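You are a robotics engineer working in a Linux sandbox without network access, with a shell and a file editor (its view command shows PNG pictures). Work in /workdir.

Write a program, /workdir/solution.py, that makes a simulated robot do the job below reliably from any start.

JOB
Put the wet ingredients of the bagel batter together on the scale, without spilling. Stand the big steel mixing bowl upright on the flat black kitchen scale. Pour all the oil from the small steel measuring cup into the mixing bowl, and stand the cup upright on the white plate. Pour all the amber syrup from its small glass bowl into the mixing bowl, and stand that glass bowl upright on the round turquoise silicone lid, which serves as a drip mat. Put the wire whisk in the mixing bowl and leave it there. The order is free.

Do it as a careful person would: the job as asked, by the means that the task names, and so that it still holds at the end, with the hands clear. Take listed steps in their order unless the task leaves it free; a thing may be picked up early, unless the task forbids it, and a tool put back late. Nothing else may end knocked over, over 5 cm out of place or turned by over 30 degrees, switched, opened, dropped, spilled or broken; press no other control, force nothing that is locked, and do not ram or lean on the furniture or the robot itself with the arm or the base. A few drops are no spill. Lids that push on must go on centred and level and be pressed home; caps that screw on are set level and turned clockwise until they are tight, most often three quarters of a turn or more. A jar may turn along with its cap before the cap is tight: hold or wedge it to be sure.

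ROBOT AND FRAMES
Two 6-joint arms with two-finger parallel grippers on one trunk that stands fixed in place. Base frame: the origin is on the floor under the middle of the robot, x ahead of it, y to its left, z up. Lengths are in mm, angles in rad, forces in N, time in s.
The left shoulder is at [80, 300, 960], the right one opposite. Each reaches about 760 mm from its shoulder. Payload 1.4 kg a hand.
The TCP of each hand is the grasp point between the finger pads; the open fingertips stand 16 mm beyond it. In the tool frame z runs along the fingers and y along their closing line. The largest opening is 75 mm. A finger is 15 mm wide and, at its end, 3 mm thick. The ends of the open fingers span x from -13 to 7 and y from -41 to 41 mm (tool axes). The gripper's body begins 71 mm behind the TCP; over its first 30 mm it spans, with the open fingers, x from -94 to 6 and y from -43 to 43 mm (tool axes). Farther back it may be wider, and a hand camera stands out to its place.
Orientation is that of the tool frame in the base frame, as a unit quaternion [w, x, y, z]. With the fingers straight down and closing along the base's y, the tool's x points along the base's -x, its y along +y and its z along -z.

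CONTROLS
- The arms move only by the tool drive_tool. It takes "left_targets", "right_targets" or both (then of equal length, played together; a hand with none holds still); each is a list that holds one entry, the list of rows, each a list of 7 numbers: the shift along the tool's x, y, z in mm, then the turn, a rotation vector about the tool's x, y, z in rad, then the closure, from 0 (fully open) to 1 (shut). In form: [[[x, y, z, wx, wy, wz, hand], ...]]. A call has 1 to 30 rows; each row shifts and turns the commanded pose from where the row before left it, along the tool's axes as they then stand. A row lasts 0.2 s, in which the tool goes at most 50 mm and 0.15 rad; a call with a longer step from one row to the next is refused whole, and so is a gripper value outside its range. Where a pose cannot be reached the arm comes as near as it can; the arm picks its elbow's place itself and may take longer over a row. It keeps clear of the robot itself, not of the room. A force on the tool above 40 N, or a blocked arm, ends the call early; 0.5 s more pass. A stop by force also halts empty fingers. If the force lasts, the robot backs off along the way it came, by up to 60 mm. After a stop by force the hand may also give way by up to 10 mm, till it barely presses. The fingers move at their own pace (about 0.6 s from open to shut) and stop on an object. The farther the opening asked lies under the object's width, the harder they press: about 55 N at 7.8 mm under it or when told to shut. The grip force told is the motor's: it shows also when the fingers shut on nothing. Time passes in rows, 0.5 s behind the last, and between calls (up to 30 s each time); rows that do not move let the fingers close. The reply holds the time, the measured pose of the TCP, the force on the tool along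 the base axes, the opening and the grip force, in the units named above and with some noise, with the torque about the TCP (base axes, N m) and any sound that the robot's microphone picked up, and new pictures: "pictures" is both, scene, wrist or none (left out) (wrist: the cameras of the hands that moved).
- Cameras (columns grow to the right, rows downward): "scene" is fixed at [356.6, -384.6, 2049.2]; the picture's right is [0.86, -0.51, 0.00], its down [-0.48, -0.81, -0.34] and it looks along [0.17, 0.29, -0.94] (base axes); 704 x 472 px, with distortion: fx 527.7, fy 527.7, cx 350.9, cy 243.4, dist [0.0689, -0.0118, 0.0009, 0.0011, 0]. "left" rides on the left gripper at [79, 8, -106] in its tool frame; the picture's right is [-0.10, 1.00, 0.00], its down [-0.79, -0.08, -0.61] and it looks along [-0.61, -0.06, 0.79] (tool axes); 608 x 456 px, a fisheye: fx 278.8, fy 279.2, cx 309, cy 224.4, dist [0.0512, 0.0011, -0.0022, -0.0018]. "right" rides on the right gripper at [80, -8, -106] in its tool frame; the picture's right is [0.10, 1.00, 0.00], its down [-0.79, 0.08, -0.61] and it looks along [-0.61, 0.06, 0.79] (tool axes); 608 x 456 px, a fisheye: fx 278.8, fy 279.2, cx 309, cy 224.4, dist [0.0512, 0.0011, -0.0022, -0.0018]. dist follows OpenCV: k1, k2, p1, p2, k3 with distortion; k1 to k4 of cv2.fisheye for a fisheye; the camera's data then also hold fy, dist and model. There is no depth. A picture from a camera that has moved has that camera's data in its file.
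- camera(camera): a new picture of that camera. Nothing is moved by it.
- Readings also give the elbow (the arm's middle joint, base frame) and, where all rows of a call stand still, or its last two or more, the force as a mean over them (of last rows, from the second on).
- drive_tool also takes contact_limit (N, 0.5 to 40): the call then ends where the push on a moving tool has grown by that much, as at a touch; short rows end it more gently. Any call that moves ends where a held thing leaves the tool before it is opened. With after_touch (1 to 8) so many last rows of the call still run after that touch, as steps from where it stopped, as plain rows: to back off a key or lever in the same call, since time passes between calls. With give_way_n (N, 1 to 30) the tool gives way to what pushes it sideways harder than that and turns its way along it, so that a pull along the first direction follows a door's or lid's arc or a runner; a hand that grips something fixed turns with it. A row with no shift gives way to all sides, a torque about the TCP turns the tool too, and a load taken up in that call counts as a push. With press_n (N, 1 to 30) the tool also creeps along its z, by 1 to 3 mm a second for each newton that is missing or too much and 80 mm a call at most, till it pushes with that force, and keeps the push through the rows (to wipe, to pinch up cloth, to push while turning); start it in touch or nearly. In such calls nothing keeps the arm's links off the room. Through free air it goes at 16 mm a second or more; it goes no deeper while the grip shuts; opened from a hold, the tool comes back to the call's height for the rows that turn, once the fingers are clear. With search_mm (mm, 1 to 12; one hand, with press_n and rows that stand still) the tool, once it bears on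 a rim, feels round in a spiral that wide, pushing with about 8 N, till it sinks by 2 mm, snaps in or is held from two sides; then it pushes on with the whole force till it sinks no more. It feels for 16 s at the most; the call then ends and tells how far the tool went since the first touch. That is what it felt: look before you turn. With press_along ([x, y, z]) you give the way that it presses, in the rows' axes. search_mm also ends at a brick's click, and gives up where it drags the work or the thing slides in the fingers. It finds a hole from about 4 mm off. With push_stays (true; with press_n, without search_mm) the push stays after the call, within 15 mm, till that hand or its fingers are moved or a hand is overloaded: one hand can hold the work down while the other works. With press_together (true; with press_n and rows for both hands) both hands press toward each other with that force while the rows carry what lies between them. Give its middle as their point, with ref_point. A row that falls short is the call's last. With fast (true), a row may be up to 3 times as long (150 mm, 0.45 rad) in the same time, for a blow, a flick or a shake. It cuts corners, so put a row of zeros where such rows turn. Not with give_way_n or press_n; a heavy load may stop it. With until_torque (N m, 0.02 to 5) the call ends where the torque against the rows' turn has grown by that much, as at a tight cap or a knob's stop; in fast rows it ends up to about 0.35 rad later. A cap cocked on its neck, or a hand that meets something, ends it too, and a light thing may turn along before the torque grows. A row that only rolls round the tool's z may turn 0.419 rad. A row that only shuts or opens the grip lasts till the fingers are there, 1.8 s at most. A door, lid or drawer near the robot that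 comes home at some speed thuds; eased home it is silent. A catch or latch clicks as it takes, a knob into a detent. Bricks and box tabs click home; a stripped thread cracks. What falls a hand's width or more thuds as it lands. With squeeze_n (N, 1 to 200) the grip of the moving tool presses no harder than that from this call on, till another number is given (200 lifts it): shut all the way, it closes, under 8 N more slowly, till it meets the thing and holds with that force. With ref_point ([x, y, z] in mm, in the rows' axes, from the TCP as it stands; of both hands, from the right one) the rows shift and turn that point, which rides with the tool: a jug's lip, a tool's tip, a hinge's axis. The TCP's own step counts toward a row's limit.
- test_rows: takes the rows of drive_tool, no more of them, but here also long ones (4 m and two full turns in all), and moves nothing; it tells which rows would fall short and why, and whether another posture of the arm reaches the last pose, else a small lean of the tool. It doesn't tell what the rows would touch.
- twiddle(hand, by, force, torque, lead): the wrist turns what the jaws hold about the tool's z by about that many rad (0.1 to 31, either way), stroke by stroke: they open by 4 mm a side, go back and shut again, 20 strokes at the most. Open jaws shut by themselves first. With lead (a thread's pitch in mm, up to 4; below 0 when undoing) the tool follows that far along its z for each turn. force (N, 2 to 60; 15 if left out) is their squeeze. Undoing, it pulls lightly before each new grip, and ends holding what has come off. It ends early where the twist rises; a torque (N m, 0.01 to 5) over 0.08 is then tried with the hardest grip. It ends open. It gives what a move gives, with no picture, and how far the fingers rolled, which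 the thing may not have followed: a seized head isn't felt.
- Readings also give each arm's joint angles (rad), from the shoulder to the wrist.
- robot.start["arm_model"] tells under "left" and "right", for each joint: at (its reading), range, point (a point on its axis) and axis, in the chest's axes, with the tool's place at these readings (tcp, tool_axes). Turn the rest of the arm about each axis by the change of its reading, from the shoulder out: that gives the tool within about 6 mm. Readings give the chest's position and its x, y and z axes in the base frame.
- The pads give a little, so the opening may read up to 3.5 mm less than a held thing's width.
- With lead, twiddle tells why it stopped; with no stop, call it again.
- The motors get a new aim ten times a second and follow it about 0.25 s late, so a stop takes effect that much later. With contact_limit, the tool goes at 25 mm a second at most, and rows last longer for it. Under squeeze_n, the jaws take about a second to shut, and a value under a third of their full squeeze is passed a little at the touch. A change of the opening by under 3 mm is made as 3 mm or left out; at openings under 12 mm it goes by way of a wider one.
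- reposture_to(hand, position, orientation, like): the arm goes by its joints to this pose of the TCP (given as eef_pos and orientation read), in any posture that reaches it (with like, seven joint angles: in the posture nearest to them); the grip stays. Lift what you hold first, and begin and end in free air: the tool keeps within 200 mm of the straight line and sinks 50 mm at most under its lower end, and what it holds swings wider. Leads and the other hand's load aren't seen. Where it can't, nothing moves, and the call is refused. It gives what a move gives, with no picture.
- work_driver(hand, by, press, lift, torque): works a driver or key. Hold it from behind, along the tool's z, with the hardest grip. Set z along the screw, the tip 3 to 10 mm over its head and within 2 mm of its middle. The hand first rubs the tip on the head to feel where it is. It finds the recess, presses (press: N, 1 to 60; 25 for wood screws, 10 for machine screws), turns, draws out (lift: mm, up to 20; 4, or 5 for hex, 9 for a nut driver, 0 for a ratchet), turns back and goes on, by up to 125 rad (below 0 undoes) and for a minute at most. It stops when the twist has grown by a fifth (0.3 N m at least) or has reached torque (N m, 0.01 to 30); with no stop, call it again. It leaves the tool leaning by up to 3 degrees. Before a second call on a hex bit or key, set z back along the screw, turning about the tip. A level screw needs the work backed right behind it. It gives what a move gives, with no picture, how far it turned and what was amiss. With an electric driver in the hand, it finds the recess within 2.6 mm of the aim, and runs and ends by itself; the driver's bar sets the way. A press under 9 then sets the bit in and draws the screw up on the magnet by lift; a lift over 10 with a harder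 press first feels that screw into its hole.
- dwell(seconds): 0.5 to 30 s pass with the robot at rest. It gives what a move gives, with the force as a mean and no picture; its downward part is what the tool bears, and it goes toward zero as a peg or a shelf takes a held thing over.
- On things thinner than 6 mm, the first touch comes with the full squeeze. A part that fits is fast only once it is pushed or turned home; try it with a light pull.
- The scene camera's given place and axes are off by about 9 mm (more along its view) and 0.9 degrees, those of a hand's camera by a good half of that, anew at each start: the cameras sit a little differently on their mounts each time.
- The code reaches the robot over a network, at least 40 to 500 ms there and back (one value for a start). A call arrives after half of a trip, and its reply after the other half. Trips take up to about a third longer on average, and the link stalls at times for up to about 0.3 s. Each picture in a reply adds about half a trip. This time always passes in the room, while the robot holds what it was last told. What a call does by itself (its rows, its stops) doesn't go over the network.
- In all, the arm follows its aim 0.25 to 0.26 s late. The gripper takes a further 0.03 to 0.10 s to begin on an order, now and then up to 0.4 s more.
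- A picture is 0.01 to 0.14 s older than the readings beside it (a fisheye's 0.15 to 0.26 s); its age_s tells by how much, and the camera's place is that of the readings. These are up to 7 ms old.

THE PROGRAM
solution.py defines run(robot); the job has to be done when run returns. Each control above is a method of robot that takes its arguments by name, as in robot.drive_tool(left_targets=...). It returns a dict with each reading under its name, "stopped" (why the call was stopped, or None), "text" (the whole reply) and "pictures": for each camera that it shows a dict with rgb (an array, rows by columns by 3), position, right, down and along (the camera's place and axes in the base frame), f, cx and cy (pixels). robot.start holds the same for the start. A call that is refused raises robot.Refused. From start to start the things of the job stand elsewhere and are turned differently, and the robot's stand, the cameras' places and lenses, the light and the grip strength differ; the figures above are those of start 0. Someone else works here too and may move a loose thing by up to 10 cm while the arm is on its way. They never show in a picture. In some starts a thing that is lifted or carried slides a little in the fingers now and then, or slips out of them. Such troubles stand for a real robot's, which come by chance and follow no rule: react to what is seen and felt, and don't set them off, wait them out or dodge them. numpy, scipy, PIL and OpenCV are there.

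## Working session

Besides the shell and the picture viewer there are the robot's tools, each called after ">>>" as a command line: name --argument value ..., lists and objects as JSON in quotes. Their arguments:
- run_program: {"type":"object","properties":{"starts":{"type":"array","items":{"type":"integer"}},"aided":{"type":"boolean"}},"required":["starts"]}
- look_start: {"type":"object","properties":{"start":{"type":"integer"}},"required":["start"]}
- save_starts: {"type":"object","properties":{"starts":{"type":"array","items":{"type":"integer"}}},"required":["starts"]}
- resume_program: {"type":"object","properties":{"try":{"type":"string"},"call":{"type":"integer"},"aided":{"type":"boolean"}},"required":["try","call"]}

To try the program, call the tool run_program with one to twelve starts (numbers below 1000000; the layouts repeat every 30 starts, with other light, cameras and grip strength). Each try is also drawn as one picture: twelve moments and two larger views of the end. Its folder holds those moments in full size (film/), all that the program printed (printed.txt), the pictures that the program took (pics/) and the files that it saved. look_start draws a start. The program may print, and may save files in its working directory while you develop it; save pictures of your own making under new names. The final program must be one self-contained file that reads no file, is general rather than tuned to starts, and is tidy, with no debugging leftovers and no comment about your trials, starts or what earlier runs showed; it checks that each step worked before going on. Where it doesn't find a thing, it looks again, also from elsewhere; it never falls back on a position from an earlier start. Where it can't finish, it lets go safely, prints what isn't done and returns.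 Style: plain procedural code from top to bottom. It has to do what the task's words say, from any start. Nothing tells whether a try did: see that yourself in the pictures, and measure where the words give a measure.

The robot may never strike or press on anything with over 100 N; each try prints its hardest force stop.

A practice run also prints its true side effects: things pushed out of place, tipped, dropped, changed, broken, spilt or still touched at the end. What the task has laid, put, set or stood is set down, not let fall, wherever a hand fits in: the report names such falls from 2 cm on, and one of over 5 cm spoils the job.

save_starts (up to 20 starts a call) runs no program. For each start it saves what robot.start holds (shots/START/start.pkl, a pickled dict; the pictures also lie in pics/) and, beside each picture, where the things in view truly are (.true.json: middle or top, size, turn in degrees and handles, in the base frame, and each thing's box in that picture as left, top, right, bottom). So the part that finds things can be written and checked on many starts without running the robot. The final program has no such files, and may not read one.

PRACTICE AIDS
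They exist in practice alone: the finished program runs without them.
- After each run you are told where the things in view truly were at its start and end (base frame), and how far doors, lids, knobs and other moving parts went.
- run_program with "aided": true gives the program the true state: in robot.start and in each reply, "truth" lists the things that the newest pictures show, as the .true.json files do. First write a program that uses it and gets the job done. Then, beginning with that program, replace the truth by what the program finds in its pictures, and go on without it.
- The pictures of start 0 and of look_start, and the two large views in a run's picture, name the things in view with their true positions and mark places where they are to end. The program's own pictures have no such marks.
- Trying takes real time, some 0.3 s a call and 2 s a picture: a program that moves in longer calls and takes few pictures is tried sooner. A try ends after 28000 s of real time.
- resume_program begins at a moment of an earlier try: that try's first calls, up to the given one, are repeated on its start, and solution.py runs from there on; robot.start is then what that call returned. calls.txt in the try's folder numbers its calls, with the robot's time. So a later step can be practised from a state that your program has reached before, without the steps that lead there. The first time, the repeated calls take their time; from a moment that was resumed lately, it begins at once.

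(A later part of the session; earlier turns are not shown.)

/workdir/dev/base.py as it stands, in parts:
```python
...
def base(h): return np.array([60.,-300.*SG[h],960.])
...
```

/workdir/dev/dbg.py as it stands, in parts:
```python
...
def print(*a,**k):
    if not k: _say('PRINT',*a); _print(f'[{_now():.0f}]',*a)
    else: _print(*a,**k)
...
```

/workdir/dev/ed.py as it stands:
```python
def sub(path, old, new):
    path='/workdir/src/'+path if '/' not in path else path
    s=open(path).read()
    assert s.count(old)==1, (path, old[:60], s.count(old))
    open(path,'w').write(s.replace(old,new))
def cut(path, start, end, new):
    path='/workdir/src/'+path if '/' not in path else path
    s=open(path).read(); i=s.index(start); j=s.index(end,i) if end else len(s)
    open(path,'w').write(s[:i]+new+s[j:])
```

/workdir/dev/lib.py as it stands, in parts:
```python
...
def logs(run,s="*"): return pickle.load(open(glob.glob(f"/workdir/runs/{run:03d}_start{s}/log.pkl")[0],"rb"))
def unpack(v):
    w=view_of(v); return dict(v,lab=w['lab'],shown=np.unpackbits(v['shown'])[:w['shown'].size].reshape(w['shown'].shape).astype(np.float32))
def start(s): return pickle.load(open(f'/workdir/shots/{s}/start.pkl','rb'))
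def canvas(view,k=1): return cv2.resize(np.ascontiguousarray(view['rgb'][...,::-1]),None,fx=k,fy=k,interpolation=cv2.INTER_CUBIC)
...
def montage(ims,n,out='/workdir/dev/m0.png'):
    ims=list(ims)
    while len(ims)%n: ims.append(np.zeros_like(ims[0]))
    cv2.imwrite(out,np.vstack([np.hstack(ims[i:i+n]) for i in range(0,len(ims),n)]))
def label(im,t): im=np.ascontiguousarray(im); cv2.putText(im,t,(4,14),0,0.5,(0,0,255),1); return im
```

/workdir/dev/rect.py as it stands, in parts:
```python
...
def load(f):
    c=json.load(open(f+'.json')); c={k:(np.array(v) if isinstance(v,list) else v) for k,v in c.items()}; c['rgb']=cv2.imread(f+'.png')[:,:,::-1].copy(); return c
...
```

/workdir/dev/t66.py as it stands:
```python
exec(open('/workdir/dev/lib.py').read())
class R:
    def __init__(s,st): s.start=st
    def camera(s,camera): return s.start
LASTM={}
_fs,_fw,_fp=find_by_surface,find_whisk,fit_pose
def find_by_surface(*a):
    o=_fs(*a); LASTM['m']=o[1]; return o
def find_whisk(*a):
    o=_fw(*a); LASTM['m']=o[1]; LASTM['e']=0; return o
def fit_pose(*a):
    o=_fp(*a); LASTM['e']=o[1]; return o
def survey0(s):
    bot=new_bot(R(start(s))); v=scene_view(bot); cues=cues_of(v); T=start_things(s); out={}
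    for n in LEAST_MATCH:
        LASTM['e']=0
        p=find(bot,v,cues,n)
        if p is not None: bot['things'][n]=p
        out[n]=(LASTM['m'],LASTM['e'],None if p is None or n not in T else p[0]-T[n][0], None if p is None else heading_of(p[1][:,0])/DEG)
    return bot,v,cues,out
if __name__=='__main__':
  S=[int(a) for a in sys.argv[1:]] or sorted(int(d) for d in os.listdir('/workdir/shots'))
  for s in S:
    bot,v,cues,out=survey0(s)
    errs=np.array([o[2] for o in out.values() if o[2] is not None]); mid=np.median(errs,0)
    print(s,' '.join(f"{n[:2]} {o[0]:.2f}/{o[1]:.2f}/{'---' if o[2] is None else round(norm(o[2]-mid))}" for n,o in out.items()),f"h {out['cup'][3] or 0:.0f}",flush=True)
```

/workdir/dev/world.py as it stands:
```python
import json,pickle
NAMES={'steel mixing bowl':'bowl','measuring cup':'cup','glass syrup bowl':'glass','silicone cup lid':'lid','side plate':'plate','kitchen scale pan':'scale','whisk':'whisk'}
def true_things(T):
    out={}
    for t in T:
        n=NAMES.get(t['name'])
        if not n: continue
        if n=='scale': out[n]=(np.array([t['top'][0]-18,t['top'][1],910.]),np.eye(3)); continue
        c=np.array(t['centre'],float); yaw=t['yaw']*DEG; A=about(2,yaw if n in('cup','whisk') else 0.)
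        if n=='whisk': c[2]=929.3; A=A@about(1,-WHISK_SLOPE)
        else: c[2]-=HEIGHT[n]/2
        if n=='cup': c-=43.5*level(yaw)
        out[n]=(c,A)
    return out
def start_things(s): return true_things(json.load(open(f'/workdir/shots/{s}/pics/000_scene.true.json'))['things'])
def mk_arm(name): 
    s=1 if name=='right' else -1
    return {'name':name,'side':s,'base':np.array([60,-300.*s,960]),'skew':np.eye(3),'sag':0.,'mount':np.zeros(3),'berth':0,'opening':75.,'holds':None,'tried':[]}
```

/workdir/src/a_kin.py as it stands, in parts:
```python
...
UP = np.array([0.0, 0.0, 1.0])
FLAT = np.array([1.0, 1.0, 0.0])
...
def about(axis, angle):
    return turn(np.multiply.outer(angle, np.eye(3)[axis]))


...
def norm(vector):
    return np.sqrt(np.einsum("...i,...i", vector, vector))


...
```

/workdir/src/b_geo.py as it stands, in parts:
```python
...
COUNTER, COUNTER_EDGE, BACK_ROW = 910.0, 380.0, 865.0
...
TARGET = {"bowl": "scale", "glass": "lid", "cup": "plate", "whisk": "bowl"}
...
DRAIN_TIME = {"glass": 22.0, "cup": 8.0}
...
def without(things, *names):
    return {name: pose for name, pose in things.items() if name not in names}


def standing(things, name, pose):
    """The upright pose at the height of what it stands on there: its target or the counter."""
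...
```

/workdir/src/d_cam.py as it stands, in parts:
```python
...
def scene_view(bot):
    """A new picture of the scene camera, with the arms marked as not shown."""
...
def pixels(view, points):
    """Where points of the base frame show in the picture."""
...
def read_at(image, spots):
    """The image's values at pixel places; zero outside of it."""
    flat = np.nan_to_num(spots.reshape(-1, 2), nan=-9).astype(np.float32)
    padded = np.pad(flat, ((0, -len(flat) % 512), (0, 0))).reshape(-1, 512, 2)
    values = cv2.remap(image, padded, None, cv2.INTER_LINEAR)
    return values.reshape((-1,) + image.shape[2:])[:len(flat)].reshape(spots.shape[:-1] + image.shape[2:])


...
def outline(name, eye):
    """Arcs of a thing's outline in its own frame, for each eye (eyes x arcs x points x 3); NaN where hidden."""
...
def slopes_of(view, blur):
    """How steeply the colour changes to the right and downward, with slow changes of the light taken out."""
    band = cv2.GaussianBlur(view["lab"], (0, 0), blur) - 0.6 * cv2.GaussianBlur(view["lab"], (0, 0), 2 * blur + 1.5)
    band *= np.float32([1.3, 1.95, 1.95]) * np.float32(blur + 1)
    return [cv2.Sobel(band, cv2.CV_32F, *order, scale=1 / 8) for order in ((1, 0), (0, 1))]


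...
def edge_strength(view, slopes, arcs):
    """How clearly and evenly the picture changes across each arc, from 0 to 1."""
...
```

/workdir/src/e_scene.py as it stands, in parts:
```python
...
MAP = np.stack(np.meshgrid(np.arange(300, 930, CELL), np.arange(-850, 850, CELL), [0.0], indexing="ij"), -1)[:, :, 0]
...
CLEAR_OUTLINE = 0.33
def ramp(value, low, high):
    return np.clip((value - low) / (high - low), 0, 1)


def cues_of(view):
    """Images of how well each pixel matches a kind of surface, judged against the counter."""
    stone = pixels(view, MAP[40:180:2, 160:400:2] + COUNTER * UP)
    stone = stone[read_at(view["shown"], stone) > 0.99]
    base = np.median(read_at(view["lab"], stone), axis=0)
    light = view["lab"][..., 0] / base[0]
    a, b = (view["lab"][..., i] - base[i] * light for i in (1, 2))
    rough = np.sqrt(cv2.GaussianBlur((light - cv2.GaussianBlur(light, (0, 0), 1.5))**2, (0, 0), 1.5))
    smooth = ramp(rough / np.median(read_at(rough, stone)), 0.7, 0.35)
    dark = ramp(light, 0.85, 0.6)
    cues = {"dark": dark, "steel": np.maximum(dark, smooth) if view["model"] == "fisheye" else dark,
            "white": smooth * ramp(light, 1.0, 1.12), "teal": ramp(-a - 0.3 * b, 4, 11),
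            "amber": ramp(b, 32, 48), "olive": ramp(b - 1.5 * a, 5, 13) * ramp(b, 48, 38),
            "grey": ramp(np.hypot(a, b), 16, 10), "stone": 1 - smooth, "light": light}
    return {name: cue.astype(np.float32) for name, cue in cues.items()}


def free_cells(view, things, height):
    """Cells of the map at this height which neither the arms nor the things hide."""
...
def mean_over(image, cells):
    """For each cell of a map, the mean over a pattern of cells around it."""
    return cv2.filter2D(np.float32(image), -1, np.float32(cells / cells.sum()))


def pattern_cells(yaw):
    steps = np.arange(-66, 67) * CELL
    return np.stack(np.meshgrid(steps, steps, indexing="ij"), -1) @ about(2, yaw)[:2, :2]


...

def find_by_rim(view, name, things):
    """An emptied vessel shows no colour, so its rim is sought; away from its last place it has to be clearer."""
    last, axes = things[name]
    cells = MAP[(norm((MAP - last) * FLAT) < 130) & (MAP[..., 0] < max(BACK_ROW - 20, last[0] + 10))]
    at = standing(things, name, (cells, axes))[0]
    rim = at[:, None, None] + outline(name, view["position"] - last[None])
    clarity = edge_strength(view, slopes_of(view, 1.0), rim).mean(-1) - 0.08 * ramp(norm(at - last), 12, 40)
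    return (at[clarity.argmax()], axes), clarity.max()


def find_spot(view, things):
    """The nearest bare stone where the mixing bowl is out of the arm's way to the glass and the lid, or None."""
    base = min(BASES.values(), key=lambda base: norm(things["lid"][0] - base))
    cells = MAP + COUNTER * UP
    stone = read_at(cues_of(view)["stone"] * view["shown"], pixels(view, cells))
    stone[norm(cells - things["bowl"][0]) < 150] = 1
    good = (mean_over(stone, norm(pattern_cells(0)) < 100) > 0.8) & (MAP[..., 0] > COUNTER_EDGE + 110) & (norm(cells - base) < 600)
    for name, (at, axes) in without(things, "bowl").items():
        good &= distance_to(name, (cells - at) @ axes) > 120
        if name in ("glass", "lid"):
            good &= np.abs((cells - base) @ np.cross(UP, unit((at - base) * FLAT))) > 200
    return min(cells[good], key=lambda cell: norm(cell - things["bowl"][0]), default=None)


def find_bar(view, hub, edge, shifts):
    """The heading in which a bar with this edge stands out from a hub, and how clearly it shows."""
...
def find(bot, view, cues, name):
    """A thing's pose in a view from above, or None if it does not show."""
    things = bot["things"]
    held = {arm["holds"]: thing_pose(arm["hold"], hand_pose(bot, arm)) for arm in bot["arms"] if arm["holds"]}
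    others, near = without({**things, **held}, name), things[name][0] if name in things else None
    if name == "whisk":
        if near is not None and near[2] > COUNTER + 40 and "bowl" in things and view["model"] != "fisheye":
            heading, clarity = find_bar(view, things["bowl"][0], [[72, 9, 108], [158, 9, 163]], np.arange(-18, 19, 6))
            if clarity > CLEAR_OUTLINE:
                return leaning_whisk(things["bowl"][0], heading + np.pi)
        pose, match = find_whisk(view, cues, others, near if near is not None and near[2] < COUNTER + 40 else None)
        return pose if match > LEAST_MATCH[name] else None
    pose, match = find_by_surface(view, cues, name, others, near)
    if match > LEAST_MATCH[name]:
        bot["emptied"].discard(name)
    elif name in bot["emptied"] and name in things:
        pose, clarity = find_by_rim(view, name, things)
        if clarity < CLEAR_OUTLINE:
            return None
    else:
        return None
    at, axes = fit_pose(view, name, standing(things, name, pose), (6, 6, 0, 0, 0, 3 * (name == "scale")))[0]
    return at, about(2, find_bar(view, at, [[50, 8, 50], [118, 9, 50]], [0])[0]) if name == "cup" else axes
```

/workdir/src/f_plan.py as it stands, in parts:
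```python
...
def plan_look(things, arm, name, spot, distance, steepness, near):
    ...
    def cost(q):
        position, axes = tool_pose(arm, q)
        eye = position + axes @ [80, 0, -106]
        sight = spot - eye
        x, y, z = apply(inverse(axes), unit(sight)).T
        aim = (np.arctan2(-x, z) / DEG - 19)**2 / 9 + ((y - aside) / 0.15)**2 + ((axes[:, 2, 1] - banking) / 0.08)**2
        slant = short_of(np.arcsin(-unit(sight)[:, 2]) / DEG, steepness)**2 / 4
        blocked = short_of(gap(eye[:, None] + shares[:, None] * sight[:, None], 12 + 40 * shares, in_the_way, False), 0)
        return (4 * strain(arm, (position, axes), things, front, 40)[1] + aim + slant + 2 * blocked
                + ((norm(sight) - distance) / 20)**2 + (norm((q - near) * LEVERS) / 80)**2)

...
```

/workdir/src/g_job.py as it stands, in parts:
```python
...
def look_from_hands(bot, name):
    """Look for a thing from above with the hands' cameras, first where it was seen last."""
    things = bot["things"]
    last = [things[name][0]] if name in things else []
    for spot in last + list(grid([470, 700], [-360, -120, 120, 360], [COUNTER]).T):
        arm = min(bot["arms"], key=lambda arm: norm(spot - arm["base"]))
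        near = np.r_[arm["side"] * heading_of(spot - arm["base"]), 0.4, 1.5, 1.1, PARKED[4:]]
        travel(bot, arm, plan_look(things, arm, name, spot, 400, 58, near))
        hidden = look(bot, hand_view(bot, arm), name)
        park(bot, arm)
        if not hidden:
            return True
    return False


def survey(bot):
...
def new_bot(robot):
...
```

View /workdir/dev/m0.png

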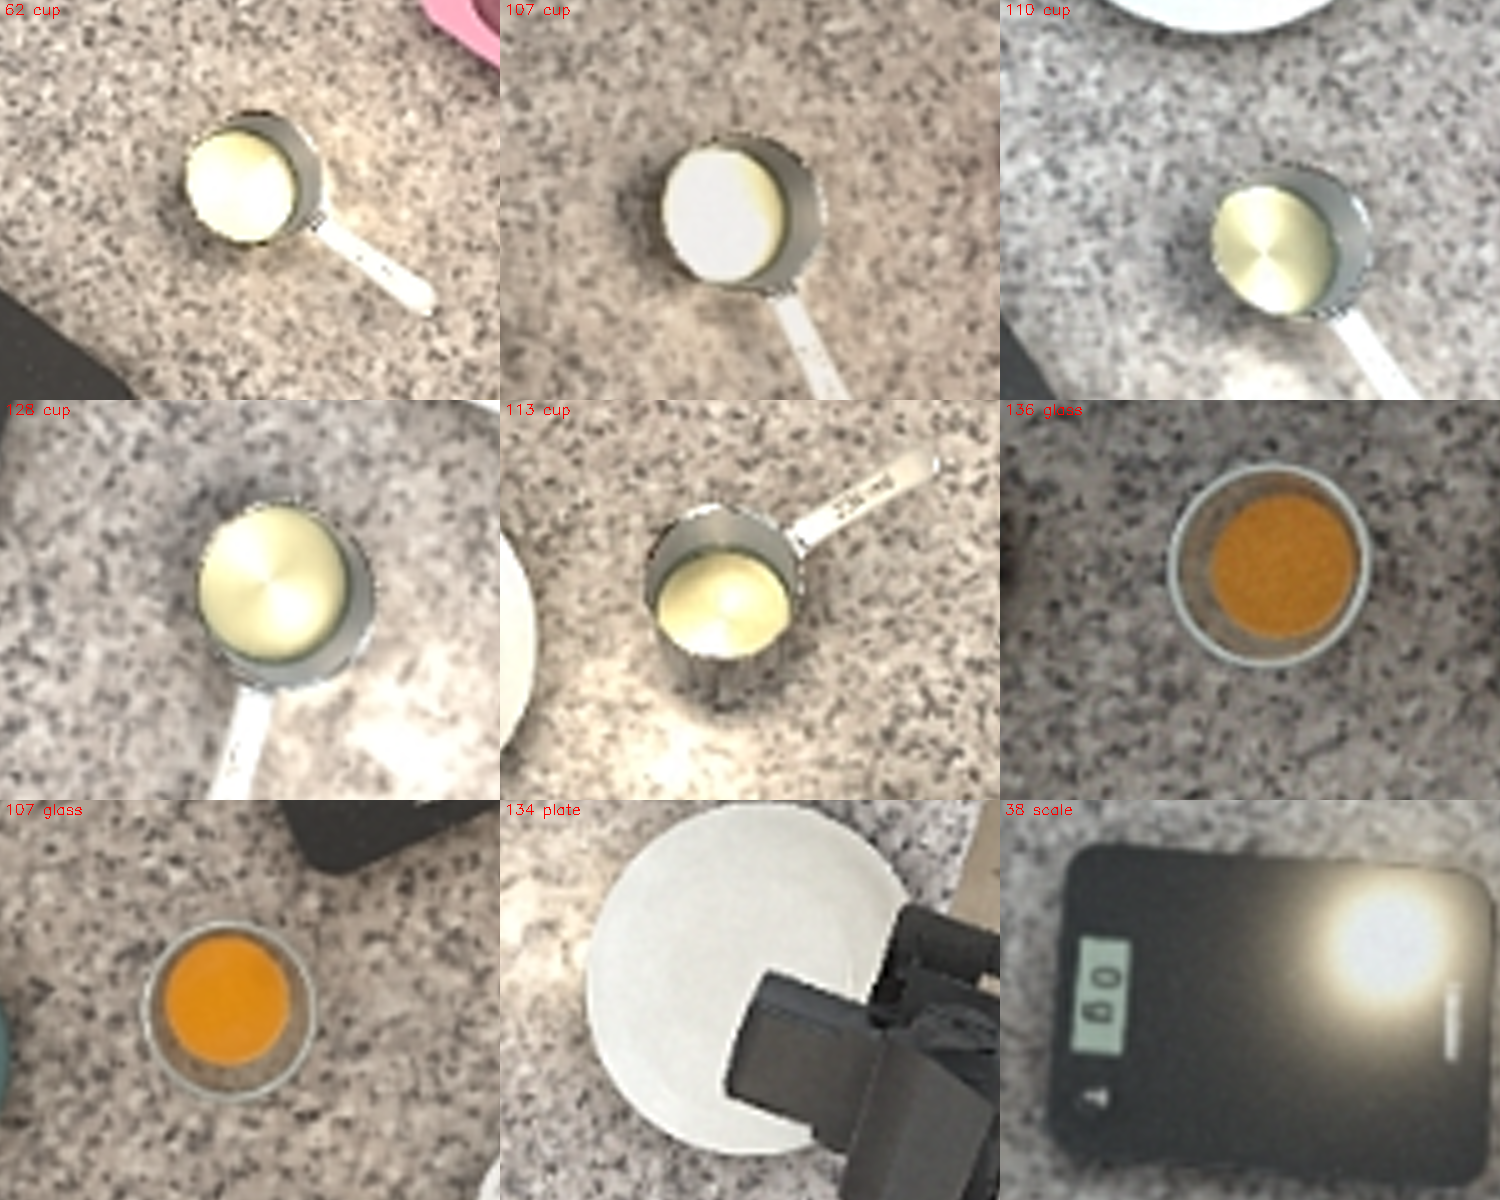

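```bash
cd /workdir; cat > dev/t68.py <<'E'
__name__='x'; exec(open('/workdir/dev/t66.py').read())
for s in sorted(int(d) for d in os.listdir('/workdir/shots')):
    bot=new_bot(R(start(s))); v=scene_view(bot); T=start_things(s)
    st=pixels(v, MAP[40:180:2,160:400:2]+COUNTER*UP); st=st[read_at(v['shown'],st)>.99]; base=np.median(read_at(v['lab'],st),0)
    light=v['lab'][...,0]/base[0]; a,b=(v['lab'][...,i]-base[i]*light for i in (1,2)); cues=cues_of(v)
    out=[]
    for n in ('glass','cup'):
        P=find_by_surface(v,cues,n,{},T[n][0])[0][0]
        sp=pixels(v,P+UP*18+MAP[:9,:9].reshape(-1,3)-MAP[4,4]); out+=[np.median(read_at(x.astype(np.float32),sp)) for x in (light,a,b)]
    glare=ramp(light,1.25,1.4).astype(np.float32)
    near=(mean_over(read_at(glare,pixels(v,MAP+(COUNTER+18)*UP)),norm(pattern_cells(0))<24)>0.3)&(MAP[...,0]>COUNTER_EDGE+20)&(MAP[...,0]<820)
    txt=''
    for n in ('cup','glass'):
        nn=near|(norm((MAP-T[n][0])*FLAT)<45); at=MAP[nn]+COUNTER*UP
        rim=at[:,None,None]+outline(n,v['position']-at)
        c=edge_strength(v,slopes_of(v,1.0),rim).mean(-1); d=norm(at-T[n][0])
        k=np.where(d>45,c,0).argmax()
        txt+=f" {n} true {c[d<45].max():.2f} false {c[k]*(d[k]>45):.2f} {at[k][:2]}"
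    print(s,f"L {base[0]:.0f} max {light.max():.2f}",np.array(out),near.sum(),txt,flush=True)
E
time python3 dev/t68.py
```

```text
0 L 68 max 1.47 [ 1.1 19.9 61.8  1.  -4.7 18.8] 3847  cup true 0.43 false 0.42 [549.  11.] glass true 0.70 false 0.40 [555.  20.]
1 L 60 max 1.66 [ 1.1 20.5 51.4  1.  -4.9 12.2] 4708  cup true 0.48 false 0.35 [ 489. -427.] glass true 0.66 false 0.37 [ 489. -436.]
2 L 68 max 1.46 [ 1.1 21.2 57.   1.2 -5.2 15.5] 4864  cup true 0.50 false 0.33 [ 543. -412.] glass true 0.69 false 0.42 [693.  65.]
4 L 59 max 1.68 [ 1.1 16.7 55.8  1.2 -5.1 18.4] 17122  cup true 0.47 false 0.37 [ 429. -586.] glass true 0.68 false 0.50 [687. 254.]
5 L 67 max 1.49 [ 1.1 20.4 59.9  1.1 -5.3 14.5] 11460  cup true 0.49 false 0.38 [ 513. -265.] glass true 0.70 false 0.39 [ 513. -271.]
6 L 62 max 1.62 [ 1.1 19.8 55.9  1.3 -5.7 16.8] 21617  cup true 0.52 false 0.38 [744. 485.] glass true 0.68 false 0.46 [690. 314.]
7 L 67 max 1.49 [ 1.1 21.1 57.1  1.1 -5.2 15.5] 7942  cup true 0.50 false 0.37 [ 516. -274.] glass true 0.69 false 0.38 [ 516. -277.]
8 L 70 max 1.43 [ 1.1 20.4 59.5  1.  -6.  14.8] 6077  cup true 0.51 false 0.42 [525. -79.] glass true 0.70 false 0.43 [522. -76.]
9 L 64 max 1.56 [ 1.1 16.3 61.5  1.  -6.7 13.9] 5779  cup true 0.47 false 0.41 [513.  59.] glass true 0.67 false 0.43 [492.  59.]
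10 L 63 max 1.55 [ 1.1 16.5 56.7  1.1 -5.8 14.9] 5026  cup true 0.49 false 0.36 [ 537. -406.] glass true 0.71 false 0.38 [ 534. -406.]
11 L 60 max 1.66 [ 1.1 20.3 53.9  1.1 -5.3 13.3] 6056  cup true 0.49 false 0.38 [ 546. -316.] glass true 0.67 false 0.38 [ 540. -316.]
12 L 59 max 1.69 [ 1.1 19.5 50.4  1.  -5.4 12.3] 5220  cup true 0.46 false 0.43 [ 540. -106.] glass true 0.68 false 0.41 [ 540. -103.]
13 L 61 max 1.64 [ 1.2 22.1 60.   1.  -4.2 15.5] 7639  cup true 0.43 false 0.38 [762. 653.] glass true 0.65 false 0.37 [678. 674.]
14 L 63 max 1.59 [ 1.1 17.5 53.6  1.1 -5.4 17.7] 9669  cup true 0.54 false 0.37 [ 510. -286.] glass true 0.71 false 0.37 [ 510. -292.]
15 L 60 max 1.62 [ 1.1 19.2 52.9  1.  -5.1 12.4] 13840  cup true 0.49 false 0.41 [ 513. -280.] glass true 0.69 false 0.39 [564. -79.]
16 L 63 max 1.59 [ 1.1 20.4 53.3  1.4 -5.  19.8] 13525  cup true 0.52 false 0.39 [699. 410.] glass true 0.70 false 0.45 [684. 317.]
17 L 59 max 1.62 [ 1.1 19.3 54.   1.  -4.3 12.4] 7610  cup true 0.48 false 0.39 [ 423. -517.] glass true 0.64 false 0.39 [ 477. -229.]
18 L 63 max 1.59 [ 1.1 20.1 57.   1.2 -4.6 17.8] 14762  cup true 0.48 false 0.38 [ 435. -610.] glass true 0.67 false 0.48 [702. 212.]
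19 L 68 max 1.48 [ 1.1 20.  57.8  1.2 -4.2 18.9] 4064  cup true 0.47 false 0.41 [630.  35.] glass true 0.72 false 0.40 [633.  32.]
20 L 57 max 1.76 [ 1.1 17.9 54.4  1.1 -5.4 14.1] 11654  cup true 0.46 false 0.37 [531. -58.] glass true 0.63 false 0.37 [498. -82.]
21 L 52 max 1.86 [ 1.2 20.6 49.8  1.2 -4.4 12.9] 15595  cup true 0.46 false 0.37 [702. 608.] glass true 0.66 false 0.37 [ 537. -220.]
22 L 61 max 1.64 [ 1.1 20.4 54.2  1.1 -4.8 12.8] 7697  cup true 0.49 false 0.39 [ 510. -196.] glass true 0.66 false 0.39 [ 492. -208.]
23 L 57 max 1.67 [ 1.2 18.  55.8  1.1 -4.9 13.8] 13015  cup true 0.50 false 0.40 [ 558. -184.] glass true 0.69 false 0.39 [ 540. -199.]
24 L 62 max 1.60 [ 1.1 17.5 57.9  1.1 -4.8 19.6] 8576  cup true 0.45 false 0.39 [741.  23.] glass true 0.67 false 0.38 [ 525. -322.]
25 L 62 max 1.59 [ 1.1 18.9 53.2  1.1 -5.  14.6] 5317  cup true 0.50 false 0.36 [ 516. -265.] glass true 0.69 false 0.36 [ 516. -271.]
26 L 69 max 1.44 [ 1.  20.2 57.7  1.3 -5.3 18.8] 5103  cup true 0.51 false 0.38 [747.  20.] glass true 0.65 false 0.49 [684.  53.]
27 L 58 max 1.71 [ 1.1 17.8 48.1  1.  -5.1 12.2] 18483  cup true 0.46 false 0.39 [ 534. -280.] glass true 0.68 false 0.40 [ 531. -283.]
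28 L 57 max 1.72 [ 1.1 19.5 50.5  1.  -4.7 12.1] 11791  cup true 0.49 false 0.38 [ 426. -499.] glass true 0.66 false 0.38 [ 432. -433.]
29 L 63 max 1.59 [ 1.1 19.5 54.5  1.  -5.5 12.6] 7509  cup true 0.49 false 0.41 [489. -55.] glass true 0.67 false 0.38 [486. -55.]
30 L 65 max 1.54 [ 1.1 19.1 58.7  1.  -5.9 12.7] 5439  cup true 0.49 false 0.37 [669. 449.] glass true 0.63 false 0.38 [669. 449.]
31 L 63 max 1.59 [ 1.1 19.8 53.   1.  -4.6 15.9] 5713  cup true 0.45 false 0.39 [ 504. -472.] glass true 0.66 false 0.39 [ 498. -469.]
32 L 70 max 1.44 [ 1.1 20.7 57.   1.1 -5.5 16. ] 4540  cup true 0.47 false 0.38 [ 531. -412.] glass true 0.68 false 0.39 [ 525. -418.]
34 L 59 max 1.68 [ 1.2 20.1 54.9  1.2 -5.  15.6] 18242  cup true 0.50 false 0.38 [ 549. -196.] glass true 0.67 false 0.39 [ 525. -169.]
35 L 60 max 1.64 [ 1.1 19.3 57.   1.4 -5.4 17.8] 13058  cup true 0.53 false 0.38 [ 537. -292.] glass true 0.70 false 0.46 [690. 254.]
36 L 63 max 1.59 [ 1.1 22.1 54.9  1.  -5.2 12.8] 7773  cup true 0.48 false 0.47 [525.  77.] glass true 0.68 false 0.46 [528.  80.]
37 L 59 max 1.69 [ 1.1 17.9 57.9  1.  -5.6 14.2] 6680  cup true 0.46 false 0.40 [744. 506.] glass true 0.63 false 0.38 [747. 503.]
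38 L 58 max 1.64 [ 1.1 16.6 54.5  1.1 -4.3 18.6] 5957  cup true 0.45 false 0.57 [669.  65.] glass true 0.69 false 0.56 [672.  65.]
39 L 59 max 1.68 [ 1.1 17.5 55.4  1.3 -5.5 15.1] 17239  cup true 0.52 false 0.38 [ 516. -169.] glass true 0.67 false 0.44 [684. 269.]
62 L 70 max 1.42 [ 1.1 22.7 57.8  1.2 -7.8 11.7] 3632  cup true 0.60 false 0.45 [ 525. -421.] glass true 0.67 false 0.56 [678.  65.]
100 L 64 max 1.57 [ 1.1 18.7 57.8  1.  -5.7 13.4] 5278  cup true 0.51 false 0.36 [ 513. -358.] glass true 0.70 false 0.36 [ 510. -379.]
101 L 63 max 1.58 [ 1.1 19.9 54.7  1.2 -4.7 16.3] 8696  cup true 0.48 false 0.39 [ 546. -334.] glass true 0.68 false 0.45 [690. 146.]
102 L 67 max 1.49 [ 1.  20.  55.   1.  -5.2 15. ] 4889  cup true 0.53 false 0.35 [ 405. -196.] glass true 0.71 false 0.36 [ 492. -316.]
103 L 61 max 1.65 [ 1.1 19.7 55.3  1.3 -4.6 18. ] 11422  cup true 0.55 false 0.39 [ 507. -187.] glass true 0.65 false 0.47 [678. 287.]
104 L 63 max 1.60 [ 1.1 19.4 52.2  1.  -5.8 13.1] 6192  cup true 0.49 false 0.40 [ 477. -103.] glass true 0.75 false 0.38 [ 492. -100.]
105 L 61 max 1.63 [ 1.1 19.1 54.6  1.1 -5.1 14.2] 9729  cup true 0.52 false 0.39 [ 435. -457.] glass true 0.70 false 0.41 [ 498. -229.]
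106 L 59 max 1.71 [ 1.1 19.2 55.1  1.  -4.9 13.7] 18594  cup true 0.49 false 0.41 [ 519. -121.] glass true 0.64 false 0.40 [ 525. -124.]
107 L 61 max 1.60 [ 1.1 21.3 58.5  1.5 -4.1  5. ] 6699  cup true 0.57 false 0.47 [681. 215.] glass true 0.57 false 0.53 [681. 224.]
108 L 69 max 1.45 [ 1.1 19.9 59.4  1.2 -5.7 16.1] 15372  cup true 0.50 false 0.38 [ 405. -619.] glass true 0.70 false 0.38 [ 405. -613.]
109 L 66 max 1.51 [ 1.1 18.3 55.7  1.3 -4.9 18.3] 5033  cup true 0.48 false 0.39 [ 537. -439.] glass true 0.70 false 0.48 [696. 149.]
110 L 66 max 1.51 [ 1.1 18.3 59.6  1.3 -4.8 19.5] 15530  cup true 0.49 false 0.38 [ 447. -457.] glass true 0.69 false 0.48 [708. 332.]
111 L 58 max 1.71 [ 1.2 18.6 58.6  1.1 -5.3 14.6] 11541  cup true 0.48 false 0.37 [ 531. -175.] glass true 0.66 false 0.38 [ 522. -187.]
112 L 64 max 1.55 [ 1.1 19.5 53.   1.3 -4.7 15.4] 14433  cup true 0.50 false 0.39 [ 513. -247.] glass true 0.68 false 0.44 [663. 239.]
113 L 67 max 1.50 [ 1.1 23.1 59.4  1.5 -6.9 11.2] 5976  cup true 0.53 false 0.35 [585. 224.] glass true 0.70 false 0.55 [663. 242.]
114 L 61 max 1.63 [ 1.1 20.7 52.8  1.  -5.3 12.4] 10357  cup true 0.50 false 0.39 [ 504. -271.] glass true 0.66 false 0.38 [ 501. -274.]
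115 L 61 max 1.55 [ 1.1 15.3 55.1  1.3 -5.7 19.9] 6866  cup true 0.50 false 0.38 [ 534. -307.] glass true 0.65 false 0.50 [684. 173.]
116 L 71 max 1.42 [ 1.  18.5 62.9  1.1 -5.2 18.1] 3663  cup true 0.46 false 0.38 [594. -79.] glass true 0.68 false 0.40 [594. -76.]
117 L 68 max 1.48 [ 1.1 20.  58.1  1.1 -5.6 15.6] 5555  cup true 0.49 false 0.37 [ 444. -649.] glass true 0.68 false 0.34 [ 447. -643.]
118 L 63 max 1.58 [ 1.1 16.4 59.4  1.  -5.7 14.1] 7630  cup true 0.48 false 0.41 [660. 494.] glass true 0.62 false 0.38 [663. 497.]
119 L 58 max 1.63 [ 1.1 18.  53.1  1.1 -4.7 13.2] 11574  cup true 0.44 false 0.36 [ 528. -322.] glass true 0.69 false 0.36 [ 525. -322.]
120 L 61 max 1.65 [ 1.1 20.4 51.9  1.  -5.6 11.3] 4117  cup true 0.46 false 0.46 [ 546. -118.] glass true 0.68 false 0.44 [ 549. -118.]
121 L 59 max 1.69 [ 1.1 19.5 52.8  1.  -4.9 12.1] 5452  cup true 0.45 false 0.37 [ 513. -394.] glass true 0.63 false 0.38 [ 510. -394.]
122 L 59 max 1.59 [ 1.1 19.1 51.5  1.1 -4.5 14. ] 3649  cup true 0.47 false 0.32 [636. 176.] glass true 0.66 false 0.30 [639. 173.]
124 L 65 max 1.53 [ 1.1 18.8 60.7  1.1 -6.1 14.4] 17303  cup true 0.48 false 0.38 [ 438. -535.] glass true 0.71 false 0.38 [ 522. -178.]
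125 L 62 max 1.57 [ 1.1 21.1 54.9  1.  -5.1 12.1] 4264  cup true 0.48 false 0.37 [459.  35.] glass true 0.68 false 0.35 [ 465. -253.]
126 L 56 max 1.68 [ 1.2 17.8 53.7  1.1 -4.8 12.6] 12426  cup true 0.49 false 0.39 [ 558. -118.] glass true 0.64 false 0.38 [ 552. -121.]
127 L 62 max 1.61 [ 1.1 20.  55.6  1.  -5.6 12. ] 6240  cup true 0.48 false 0.39 [ 528. -262.] glass true 0.70 false 0.38 [ 534. -280.]
128 L 67 max 1.49 [ 1.1 20.4 61.1  1.5 -5.8  8.9] 11573  cup true 0.54 false 0.37 [ 525. -259.] glass true 0.72 false 0.49 [675. 269.]
129 L 62 max 1.61 [ 1.1 19.7 59.9  1.1 -5.7 13.8] 7196  cup true 0.48 false 0.38 [ 492. -169.] glass true 0.67 false 0.37 [ 480. -193.]
130 L 66 max 1.52 [ 1.1 19.5 56.6  1.1 -5.4 14.8] 4849  cup true 0.48 false 0.37 [ 564. -403.] glass true 0.64 false 0.37 [ 543. -376.]
131 L 69 max 1.45 [ 1.1 18.5 59.1  1.  -5.4 15.7] 13031  cup true 0.53 false 0.37 [ 543. -331.] glass true 0.65 false 0.37 [ 429. -667.]
132 L 57 max 1.65 [ 1.1 18.  49.6  1.1 -4.3 16.9] 7486  cup true 0.42 false 0.38 [741.  -7.] glass true 0.71 false 0.36 [738.  -4.]
133 L 56 max 1.63 [ 1.1 17.3 50.9  1.1 -4.5 16. ] 10219  cup true 0.43 false 0.35 [ 534. -259.] glass true 0.69 false 0.36 [ 534. -250.]
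134 L 61 max 1.63 [ 1.  19.3 53.2  1.  -5.2 14.6] 4319  cup true 0.49 false 0.37 [663. 332.] glass true 0.69 false 0.36 [ 489. -304.]
135 L 65 max 1.54 [ 1.1 19.5 57.6  1.4 -5.  19.4] 6735  cup true 0.55 false 0.39 [633. 326.] glass true 0.68 false 0.54 [675. 260.]
136 L 46 max 1.86 [ 1.1 16.4 42.8  1.4 -4.1 16.7] 19587  cup true 0.50 false 0.37 [ 522. -157.] glass true 0.67 false 0.44 [672. 323.]
137 L 61 max 1.57 [ 1.1 19.2 54.4  1.1 -3.9 16.2] 4936  cup true 0.44 false 0.46 [678.  71.] glass true 0.68 false 0.42 [678.  65.]
138 L 56 max 1.67 [ 1.1 17.7 52.7  1.2 -4.6 15.2] 7185  cup true 0.49 false 0.36 [ 441. -607.] glass true 0.67 false 0.35 [ 528. -241.]
139 L 59 max 1.63 [ 1.1 18.2 52.5  1.4 -5.6 21.4] 5077  cup true 0.53 false 0.38 [663.  71.] glass true 0.69 false 0.53 [684. 152.]
real	1m49.374s
user	1m40.622s
sys	0m12.614s
```

```bash
cd /workdir; python3 - <<'E'
exec(open('/workdir/dev/ed.py').read())
sub('e_scene.py','''    a, b = (view["lab"][..., i] - base[i] * light for i in (1, 2))''','''    a, b = ((view["lab"][..., i] - base[i] * light) * 62 / base[0] for i in (1, 2))''')
cut('e_scene.py','def find_by_rim','def find_spot','''def find_by_rim(view, name, others, last):
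    """A small vessel's pose by its rim, and how clearly that shows; away from the last pose it has to be clearer."""
    near = (norm((MAP - last[0]) * FLAT) < 130) & (MAP[..., 0] < max(BACK_ROW - 20, last[0][0] + 10))
    at = standing(others, name, (MAP[near], last[1]))[0]
    rim = at[:, None, None] + outline(name, view["position"] - last[0][None])
    clarity = edge_strength(view, slopes_of(view, 1.0), rim).mean(-1) - 0.08 * ramp(norm(at - last[0]), 12, 40)
    clarity *= free_cells(view, without(others, TARGET[name]), COUNTER + 10)[near]
    return (at[clarity.argmax()], last[1]), clarity.max()


''')
cut('e_scene.py','''    elif name in bot["emptied"] and name in things:''',None,'''    elif name in DRAIN_TIME:  # emptied, or a lamp's glare drowns the colour
        glaring = {key: np.maximum(cue, ramp(cues["light"], 1.25, 1.4)) for key, cue in cues.items()}
        pose, clarity = find_by_rim(view, name, others, things.get(name) or find_by_surface(view, glaring, name, others, None)[0])
        if clarity < CLEAR_OUTLINE + 0.1 * (name not in things):
            return None
    else:
        return None
    at, axes = fit_pose(view, name, standing(things, name, pose), (6, 6, 0, 0, 0, 3 * (name == "scale")))[0]
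    if name in DRAIN_TIME and any(norm(at - others[other][0]) < 70 for other in others if other in DRAIN_TIME):
        return None
    return at, about(2, find_bar(view, at, [[50, 8, 50], [118, 9, 50]], [0])[0]) if name == "cup" else axes
''')
sub('g_job.py','''        if not hidden:
            return True
    return False
''','''        if not hidden:
            return True
        things.pop(name, None)
    return False
''')
E
sed -i 's/^def survey0/_fr=find_by_rim\ndef find_by_rim(*a):\n    o=_fr(*a); print("   rim",a[1],round(o[1],2),o[0][0],a[3][0]); return o\ndef survey0/' dev/t66.py; python3 dev/t66.py 62 107 136 110 113 128 21 46 2>&1 | tail -20
```

```text
   rim cup 0.6 [675.  65. 910.] [672.  62. 910.]
62 bo 0.82/0.65/1 sc 0.71/0.66/3 pl 0.86/0.79/9 li 1.00/0.61/1 gl 0.97/0.70/1 cu 0.98/0.58/3 wh 0.88/0.00/3 h 0
   rim cup 0.57 [687. 245. 910.] [681. 245. 910.]
107 bo 0.88/0.67/6 sc 0.87/0.63/0 pl 0.88/0.73/3 li 1.00/0.57/5 gl 0.99/0.60/3 cu 0.97/0.54/4 wh 0.85/0.00/14 h 0
136 bo 0.85/0.65/2 sc 0.79/0.61/1 pl 0.94/0.74/6 li 1.00/0.53/1 gl 1.00/0.71/0 cu 0.99/0.49/2 wh 0.87/0.00/3 h 2
110 bo 0.86/0.72/4 sc 0.88/0.62/2 pl 0.88/0.74/9 li 1.00/0.57/4 gl 0.99/0.73/2 cu 0.87/0.45/8 wh 0.86/0.00/10 h 0
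113 bo 0.89/0.66/1 sc 0.86/0.63/1 pl 0.87/0.79/2 li 1.00/0.58/4 gl 0.98/0.74/3 cu 0.89/0.47/3 wh 0.95/0.00/9 h 0
128 bo 0.89/0.70/2 sc 0.84/0.65/0 pl 0.91/0.81/3 li 1.00/0.57/1 gl 0.99/0.75/0 cu 0.82/0.50/4 wh 0.97/0.00/7 h 2
21 bo 0.67/0.61/1 sc 0.79/0.49/2 pl 0.96/0.73/9 li 1.00/0.60/7 gl 1.00/0.68/3 cu 1.00/0.47/6 wh 1.00/0.00/6 h 2
Traceback (most recent call last):
  File "/workdir/dev/t66.py", line 27, in <module>
    bot,v,cues,out=survey0(s)
                   ~~~~~~~^^^
  File "/workdir/dev/t66.py", line 17, in survey0
    bot=new_bot(R(start(s))); v=scene_view(bot); cues=cues_of(v); T=start_things(s); out={}
                  ~~~~~^^^
  File "<string>", line 8, in start
FileNotFoundError: [Errno 2] No such file or directory: '/workdir/shots/46/start.pkl'
```

```bash
cd /workdir; cat > dev/t69.py <<'E'
exec(open('/workdir/dev/lib.py').read())
LM={}
_fs,_fr=find_by_surface,find_by_rim
def find_by_surface(*a):
    o=_fs(*a); LM.setdefault('m',o[1]); return o
def find_by_rim(*a):
    o=_fr(*a); LM['r']=o[1]; return o
for f in sys.argv[1:]:
    L=pickle.load(open(f+'/log.pkl','rb')); row={'cup':[],'glass':[]}
    for e in L:
        if e['kind']!='scene': continue
        v=unpack(e['view']); cues=cues_of(v)
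        for n in ('cup','glass'):
            if n not in e['things']: continue
            bot={'things':e['things'],'arms':e['arms'],'readings':e['readings'],'emptied':set()}; LM.clear()
            p=find(bot,v,cues,n); T=e['truth'][n][0]
            if 'r' in LM or p is None or norm(p[0]-T)>22: row[n].append(f"{e['t']:.0f}:{LM['m']:.1f}/{LM.get('r',0):.2f}/"+('NONE' if p is None else f"{norm(p[0]-T):.0f}"+'!!!!'*int(norm(p[0]-T)>22)))
    for n in row: print(f[-11:],n,' '.join(row[n]),flush=True)
E
(python3 dev/t69.py runs/039_start4* runs/039_start60 runs/039_start62 > dev/o1.txt &  python3 dev/t69.py runs/039_start6[5-8] > dev/o2.txt; wait); cat dev/o1.txt dev/o2.txt
```

```text
039_start45 cup 16:1.0/0.00/29!!!! 61:1.0/0.00/29!!!! 344:0.5/0.28/NONE 446:0.1/0.47/16 502:0.1/0.48/15 516:0.1/0.48/20 541:0.1/0.49/20
039_start45 glass 16:1.0/0.00/33!!!! 61:1.0/0.00/34!!!! 306:0.0/0.66/1 333:0.0/0.66/1 344:0.0/0.68/6 363:0.0/0.68/6 375:0.0/0.68/6 407:0.0/0.68/6 413:0.0/0.68/6 424:0.0/0.66/3 446:0.0/0.67/4 502:0.0/0.67/4 516:0.0/0.67/9 541:0.0/0.67/9
039_start46 cup 456:0.2/0.39/7 514:0.2/0.39/7 567:0.2/0.40/7 581:0.2/0.41/8 603:0.2/0.39/7
039_start46 glass 23:1.0/0.00/24!!!! 66:1.0/0.00/24!!!! 313:0.0/0.61/6 340:0.0/0.60/6 351:0.0/0.60/18 370:0.0/0.60/14 382:0.0/0.60/15 415:0.0/0.60/14 421:0.0/0.60/14 434:0.0/0.59/25!!!! 456:0.0/0.61/21 514:0.0/0.60/21 567:0.0/0.60/21 581:0.0/0.61/11 603:0.0/0.60/11
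039_start60 cup 452:0.1/0.39/6 518:0.1/0.41/7 543:0.1/0.42/12 565:0.1/0.39/11
039_start60 glass 304:0.0/0.63/3 328:0.0/0.64/3 338:0.0/0.64/6 360:0.0/0.63/11 373:0.0/0.63/11 406:0.0/0.63/11 413:0.0/0.63/11 424:0.0/0.64/3 452:0.0/0.64/6 518:0.0/0.64/6 543:0.0/0.64/11 565:0.0/0.64/11
039_start62 cup 48:0.0/0.29/NONE 86:0.0/0.29/NONE 100:0.0/0.27/NONE 114:0.0/0.27/NONE 114:0.0/0.27/NONE 129:0.0/0.28/NONE 153:0.0/0.27/NONE
039_start62 glass 48:0.0/0.28/NONE 86:0.0/0.27/NONE 100:0.0/0.27/NONE 114:0.0/0.27/NONE 114:0.0/0.27/NONE 129:0.0/0.27/NONE 153:0.0/0.27/NONE 485:0.5/0.46/7 612:0.0/0.72/2
039_start65 cup 450:0.1/0.40/8 505:0.2/0.41/8 527:0.2/0.41/11 547:0.2/0.41/11
039_start65 glass 308:0.0/0.66/2 336:0.0/0.66/3 346:0.0/0.63/6 364:0.0/0.66/1 378:0.0/0.67/1 410:0.0/0.67/1 416:0.0/0.66/1 427:0.0/0.63/14 450:0.0/0.64/10 505:0.0/0.65/10 527:0.0/0.65/13 547:0.0/0.65/13
039_start66 cup 450:0.1/0.48/10 501:0.1/0.47/11 518:0.1/0.49/3 541:0.1/0.49/3
039_start66 glass 108:0.0/0.31/NONE 134:0.4/0.33/NONE 134:0.4/0.37/8 176:0.4/0.37/8 188:0.4/0.35/15 304:0.0/0.56/8 331:0.0/0.56/8 340:0.0/0.55/6 364:0.0/0.57/7 376:0.0/0.57/7 408:0.0/0.56/7 414:0.0/0.57/7 426:0.0/0.57/4 450:0.0/0.56/11 501:0.0/0.56/11 518:0.0/0.57/2 541:0.0/0.57/2
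039_start67 cup 17:1.0/0.00/28!!!! 62:1.0/0.00/28!!!! 451:0.1/0.43/4 502:0.1/0.43/4 528:0.1/0.43/6 551:0.1/0.43/6
039_start67 glass 17:1.0/0.00/32!!!! 62:1.0/0.00/32!!!! 302:0.0/0.65/3 328:0.0/0.65/3 339:0.0/0.65/10 364:0.0/0.65/10 377:0.0/0.65/10 410:0.0/0.65/10 417:0.0/0.65/10 428:0.0/0.65/9 451:0.0/0.65/7 502:0.0/0.65/7 528:0.0/0.65/14 551:0.0/0.66/14
039_start68 cup 357:0.3/0.26/NONE 469:0.3/0.45/4 528:0.3/0.47/15 547:0.3/0.47/3 577:0.3/0.45/3
039_start68 glass 106:0.4/0.28/NONE 318:0.0/0.64/3 345:0.0/0.65/3 357:0.0/0.69/5 376:0.0/0.67/7 390:0.0/0.68/7 423:0.0/0.68/7 429:0.0/0.68/7 442:0.0/0.66/9 469:0.0/0.69/7 528:0.0/0.69/7 547:0.0/0.66/13 577:0.0/0.66/13
```

```bash
cd /workdir; grep -a "^\[" runs/039_start66/dbg.txt | cut -c1-170 | awk '{t=substr($0,2,index($0,"]")-2)+0} t<200' | tail -62; python3 - <<'E'
exec(open('/workdir/dev/lib.py').read())
L=[e for e in logs(39,66) if e['kind']=='scene']; ims=[]
for t in (17,108,134):
    e=min(L,key=lambda e:abs(e['t']-t)); v=unpack(e['view']); k=3; im=canvas(v,k); c=(pixels(v,np.array([680,-30,930.]))*k).astype(int)
    x=int(np.clip(c[0]-250,0,im.shape[1]-500)); y=int(np.clip(c[1]-250,0,im.shape[0]-500)); ims.append(label(im[y:y+500,x:x+500],f"{e['t']:.0f}"))
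montage(ims,3)
E
```

```text
[ 13.2] mount left [-4.4  4.4  4.1]
[ 21.6] mount right [ 0.1 -1.  -1.7]
[ 22.4]   find radi bowl match 0.78 edge 0.68 at [ 499. -155.  910.] err [-11.  15.   0.] moved 
[ 22.4]   find radi scale match 0.82 edge 0.63 at [598. 106. 910.] err [-12.  16.   0.] moved 
[ 22.4]   find radi plate match 0.97 edge 0.77 at [488. 441. 910.] err [-12.  15.   0.] moved 
[ 22.4]   find radi lid match 1.00 edge 0.61 at [ 696. -259.  910.] err [-13.  18.   0.] moved 
[ 22.4]   find radi glass match 0.89 edge 0.70 at [700. -52. 910.] err [-12.  14.   0.] moved 
[ 22.4]   find radi cup match 1.00 edge 0.48 at [680. 324. 910.] err [-9. 14.  0.] moved 
[ 22.4]   find radi whisk match 0.76 edge 0.48 at [426. 104. 929.] err [-14.   4.   0.] moved 
[ 22.4] GRIP glass 8.4 right 1 [89. 35.  8. -3.]
[ 22.4] GRIP glass 8.4 right 1 [83. 35.  8. -3.]
[ 22.4] TAKE bowl call 14
[ 22.4] GRIP bowl 4.7 right -1 [-14.  32.  -0.  -0.]
[ 66.7]   CHECK bowl
[ 66.7]   find radi bowl match 0.78 edge 0.67 at [ 499. -155.  910.] err [-11.  15.   0.] moved [0. 0. 0.]
[ 68.2]   sight bowl 0.54 shift [ 13. -21.   0.] skew [2.4 0.4 0.9] sag -3.7 err [ 2. -6.  0.]
[ 81.2]   settle 1 calls, off [-0.1 -0.1 -1.8] 0.3 deg
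[ 81.2]   CHECK bowl
[ 81.2]   find radi bowl match 0.71 edge 0.67 at [ 513. -176.  910.] err [ 3. -6.  0.] moved [1. 0. 0.]
[ 83.6]   settle 1 calls, off [ 1.3 -0.7  0.2] 0.1 deg
[ 89.8]   lower 5 calls, left -2.6 lag 3.4
[ 96.0]   hold bowl 0.51 w 12.9 d 11 change [ 24. -28.  -6.] [-2.  9. -3.] err before [-13.  12. -23.] after [-23. -23. -31.] tilt 4->8 {'yaw': -84.0, 'tilt': 9, 'foot_to
[ 96.0] PUT right call 31
[ 96.0]   find radi scale match 0.78 edge 0.64 at [612.  85. 910.] err [ 2. -5.  0.] moved [-0.  0.  0.]
[107.2]   settle 1 calls, off [-0.8  1.4 -1.9] 0.4 deg
[108.0]   hold bowl 0.40 w 12.9 d 32 change [-19.  13.  -2.] [ 1. -5.  3.] err before [ 18. -18. -36.] after [  4.  -4. -23.] tilt 5->10 {'yaw': -36.0, 'tilt': 21, 'foot_
[115.6]   settle 2 calls, off [ 1.  -1.   1.5] 0.2 deg
[120.5]   lower 4 calls, left -2.0 lag -37.0
[123.1] LET_GO right call 43
[123.1]   width 12.9
[128.0] PARK right call 45
[134.5]   ** TRUE MOVE bowl [ 31.   2. -93.] to [642. 106. 928.] {'yaw': -31.0, 'tilt': 0, 'foot_top_z': [928.0, 1053.0]}
[134.5]   find radi bowl match 0.83 edge 0.68 at [644.  98. 928.] err [ 2. -8.  0.] moved [17. 14.  0.]
[134.5]   find radi plate match 0.98 edge 0.77 at [501. 420. 910.] err [ 1. -6.  0.] moved [-0. -0.  0.]
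[134.5]   find radi lid match 1.00 edge 0.61 at [ 709. -280.  910.] err [ 0. -3.  0.] moved [-0.  1.  0.]
[134.5]   find radi glass match 0.56 edge 0.45 at [714. -74. 910.] err [ 2. -8.  0.] moved [ 0. -1.  0.]
[134.5]   find radi cup match 1.00 edge 0.51 at [693. 302. 910.] err [ 4. -8.  0.] moved [-0. -1.  0.]
[134.5]   find radi whisk match 0.89 edge 0.51 at [437.  83. 929.] err [ -3. -17.   0.] moved [-2.  0.  0.]
[134.5] GRIP glass 9.0 right 1 [81. 35. 10. -1.]
[134.5] GRIP glass 9.3 right 1 [78. 35. 10. -2.]
[134.5] TAKE glass call 49
[134.5] GRIP glass 9.0 right 1 [81. 35. 10. -1.]
[176.3]   CHECK glass
[176.3]   find radi glass match 0.54 edge 0.45 at [714. -74. 910.] err [ 2. -8.  0.] moved [0. 0. 0.]
[177.8]   sight glass 0.67 shift [3. 7. 0.] skew [-1.3 -0.4 -0.9] sag -0.6 err [ 5. -1.  0.]
[188.3]   settle 1 calls, off [ 0.3 -0.1 -0.5] 0.2 deg
[188.3]   CHECK glass
[188.3]   find radi glass match 0.49 NONE
[189.4]   sight glass 0.51 shift [-1.  2.  0.] skew [-1.  -0.3 -1.3] sag -2.8 err [3. 1. 0.]
[193.7]   settle 1 calls, off [ 0.9 -0.1 -0.9] 0.8 deg
[196.9]   lower 2 calls, left 0.9 lag 3.7
```

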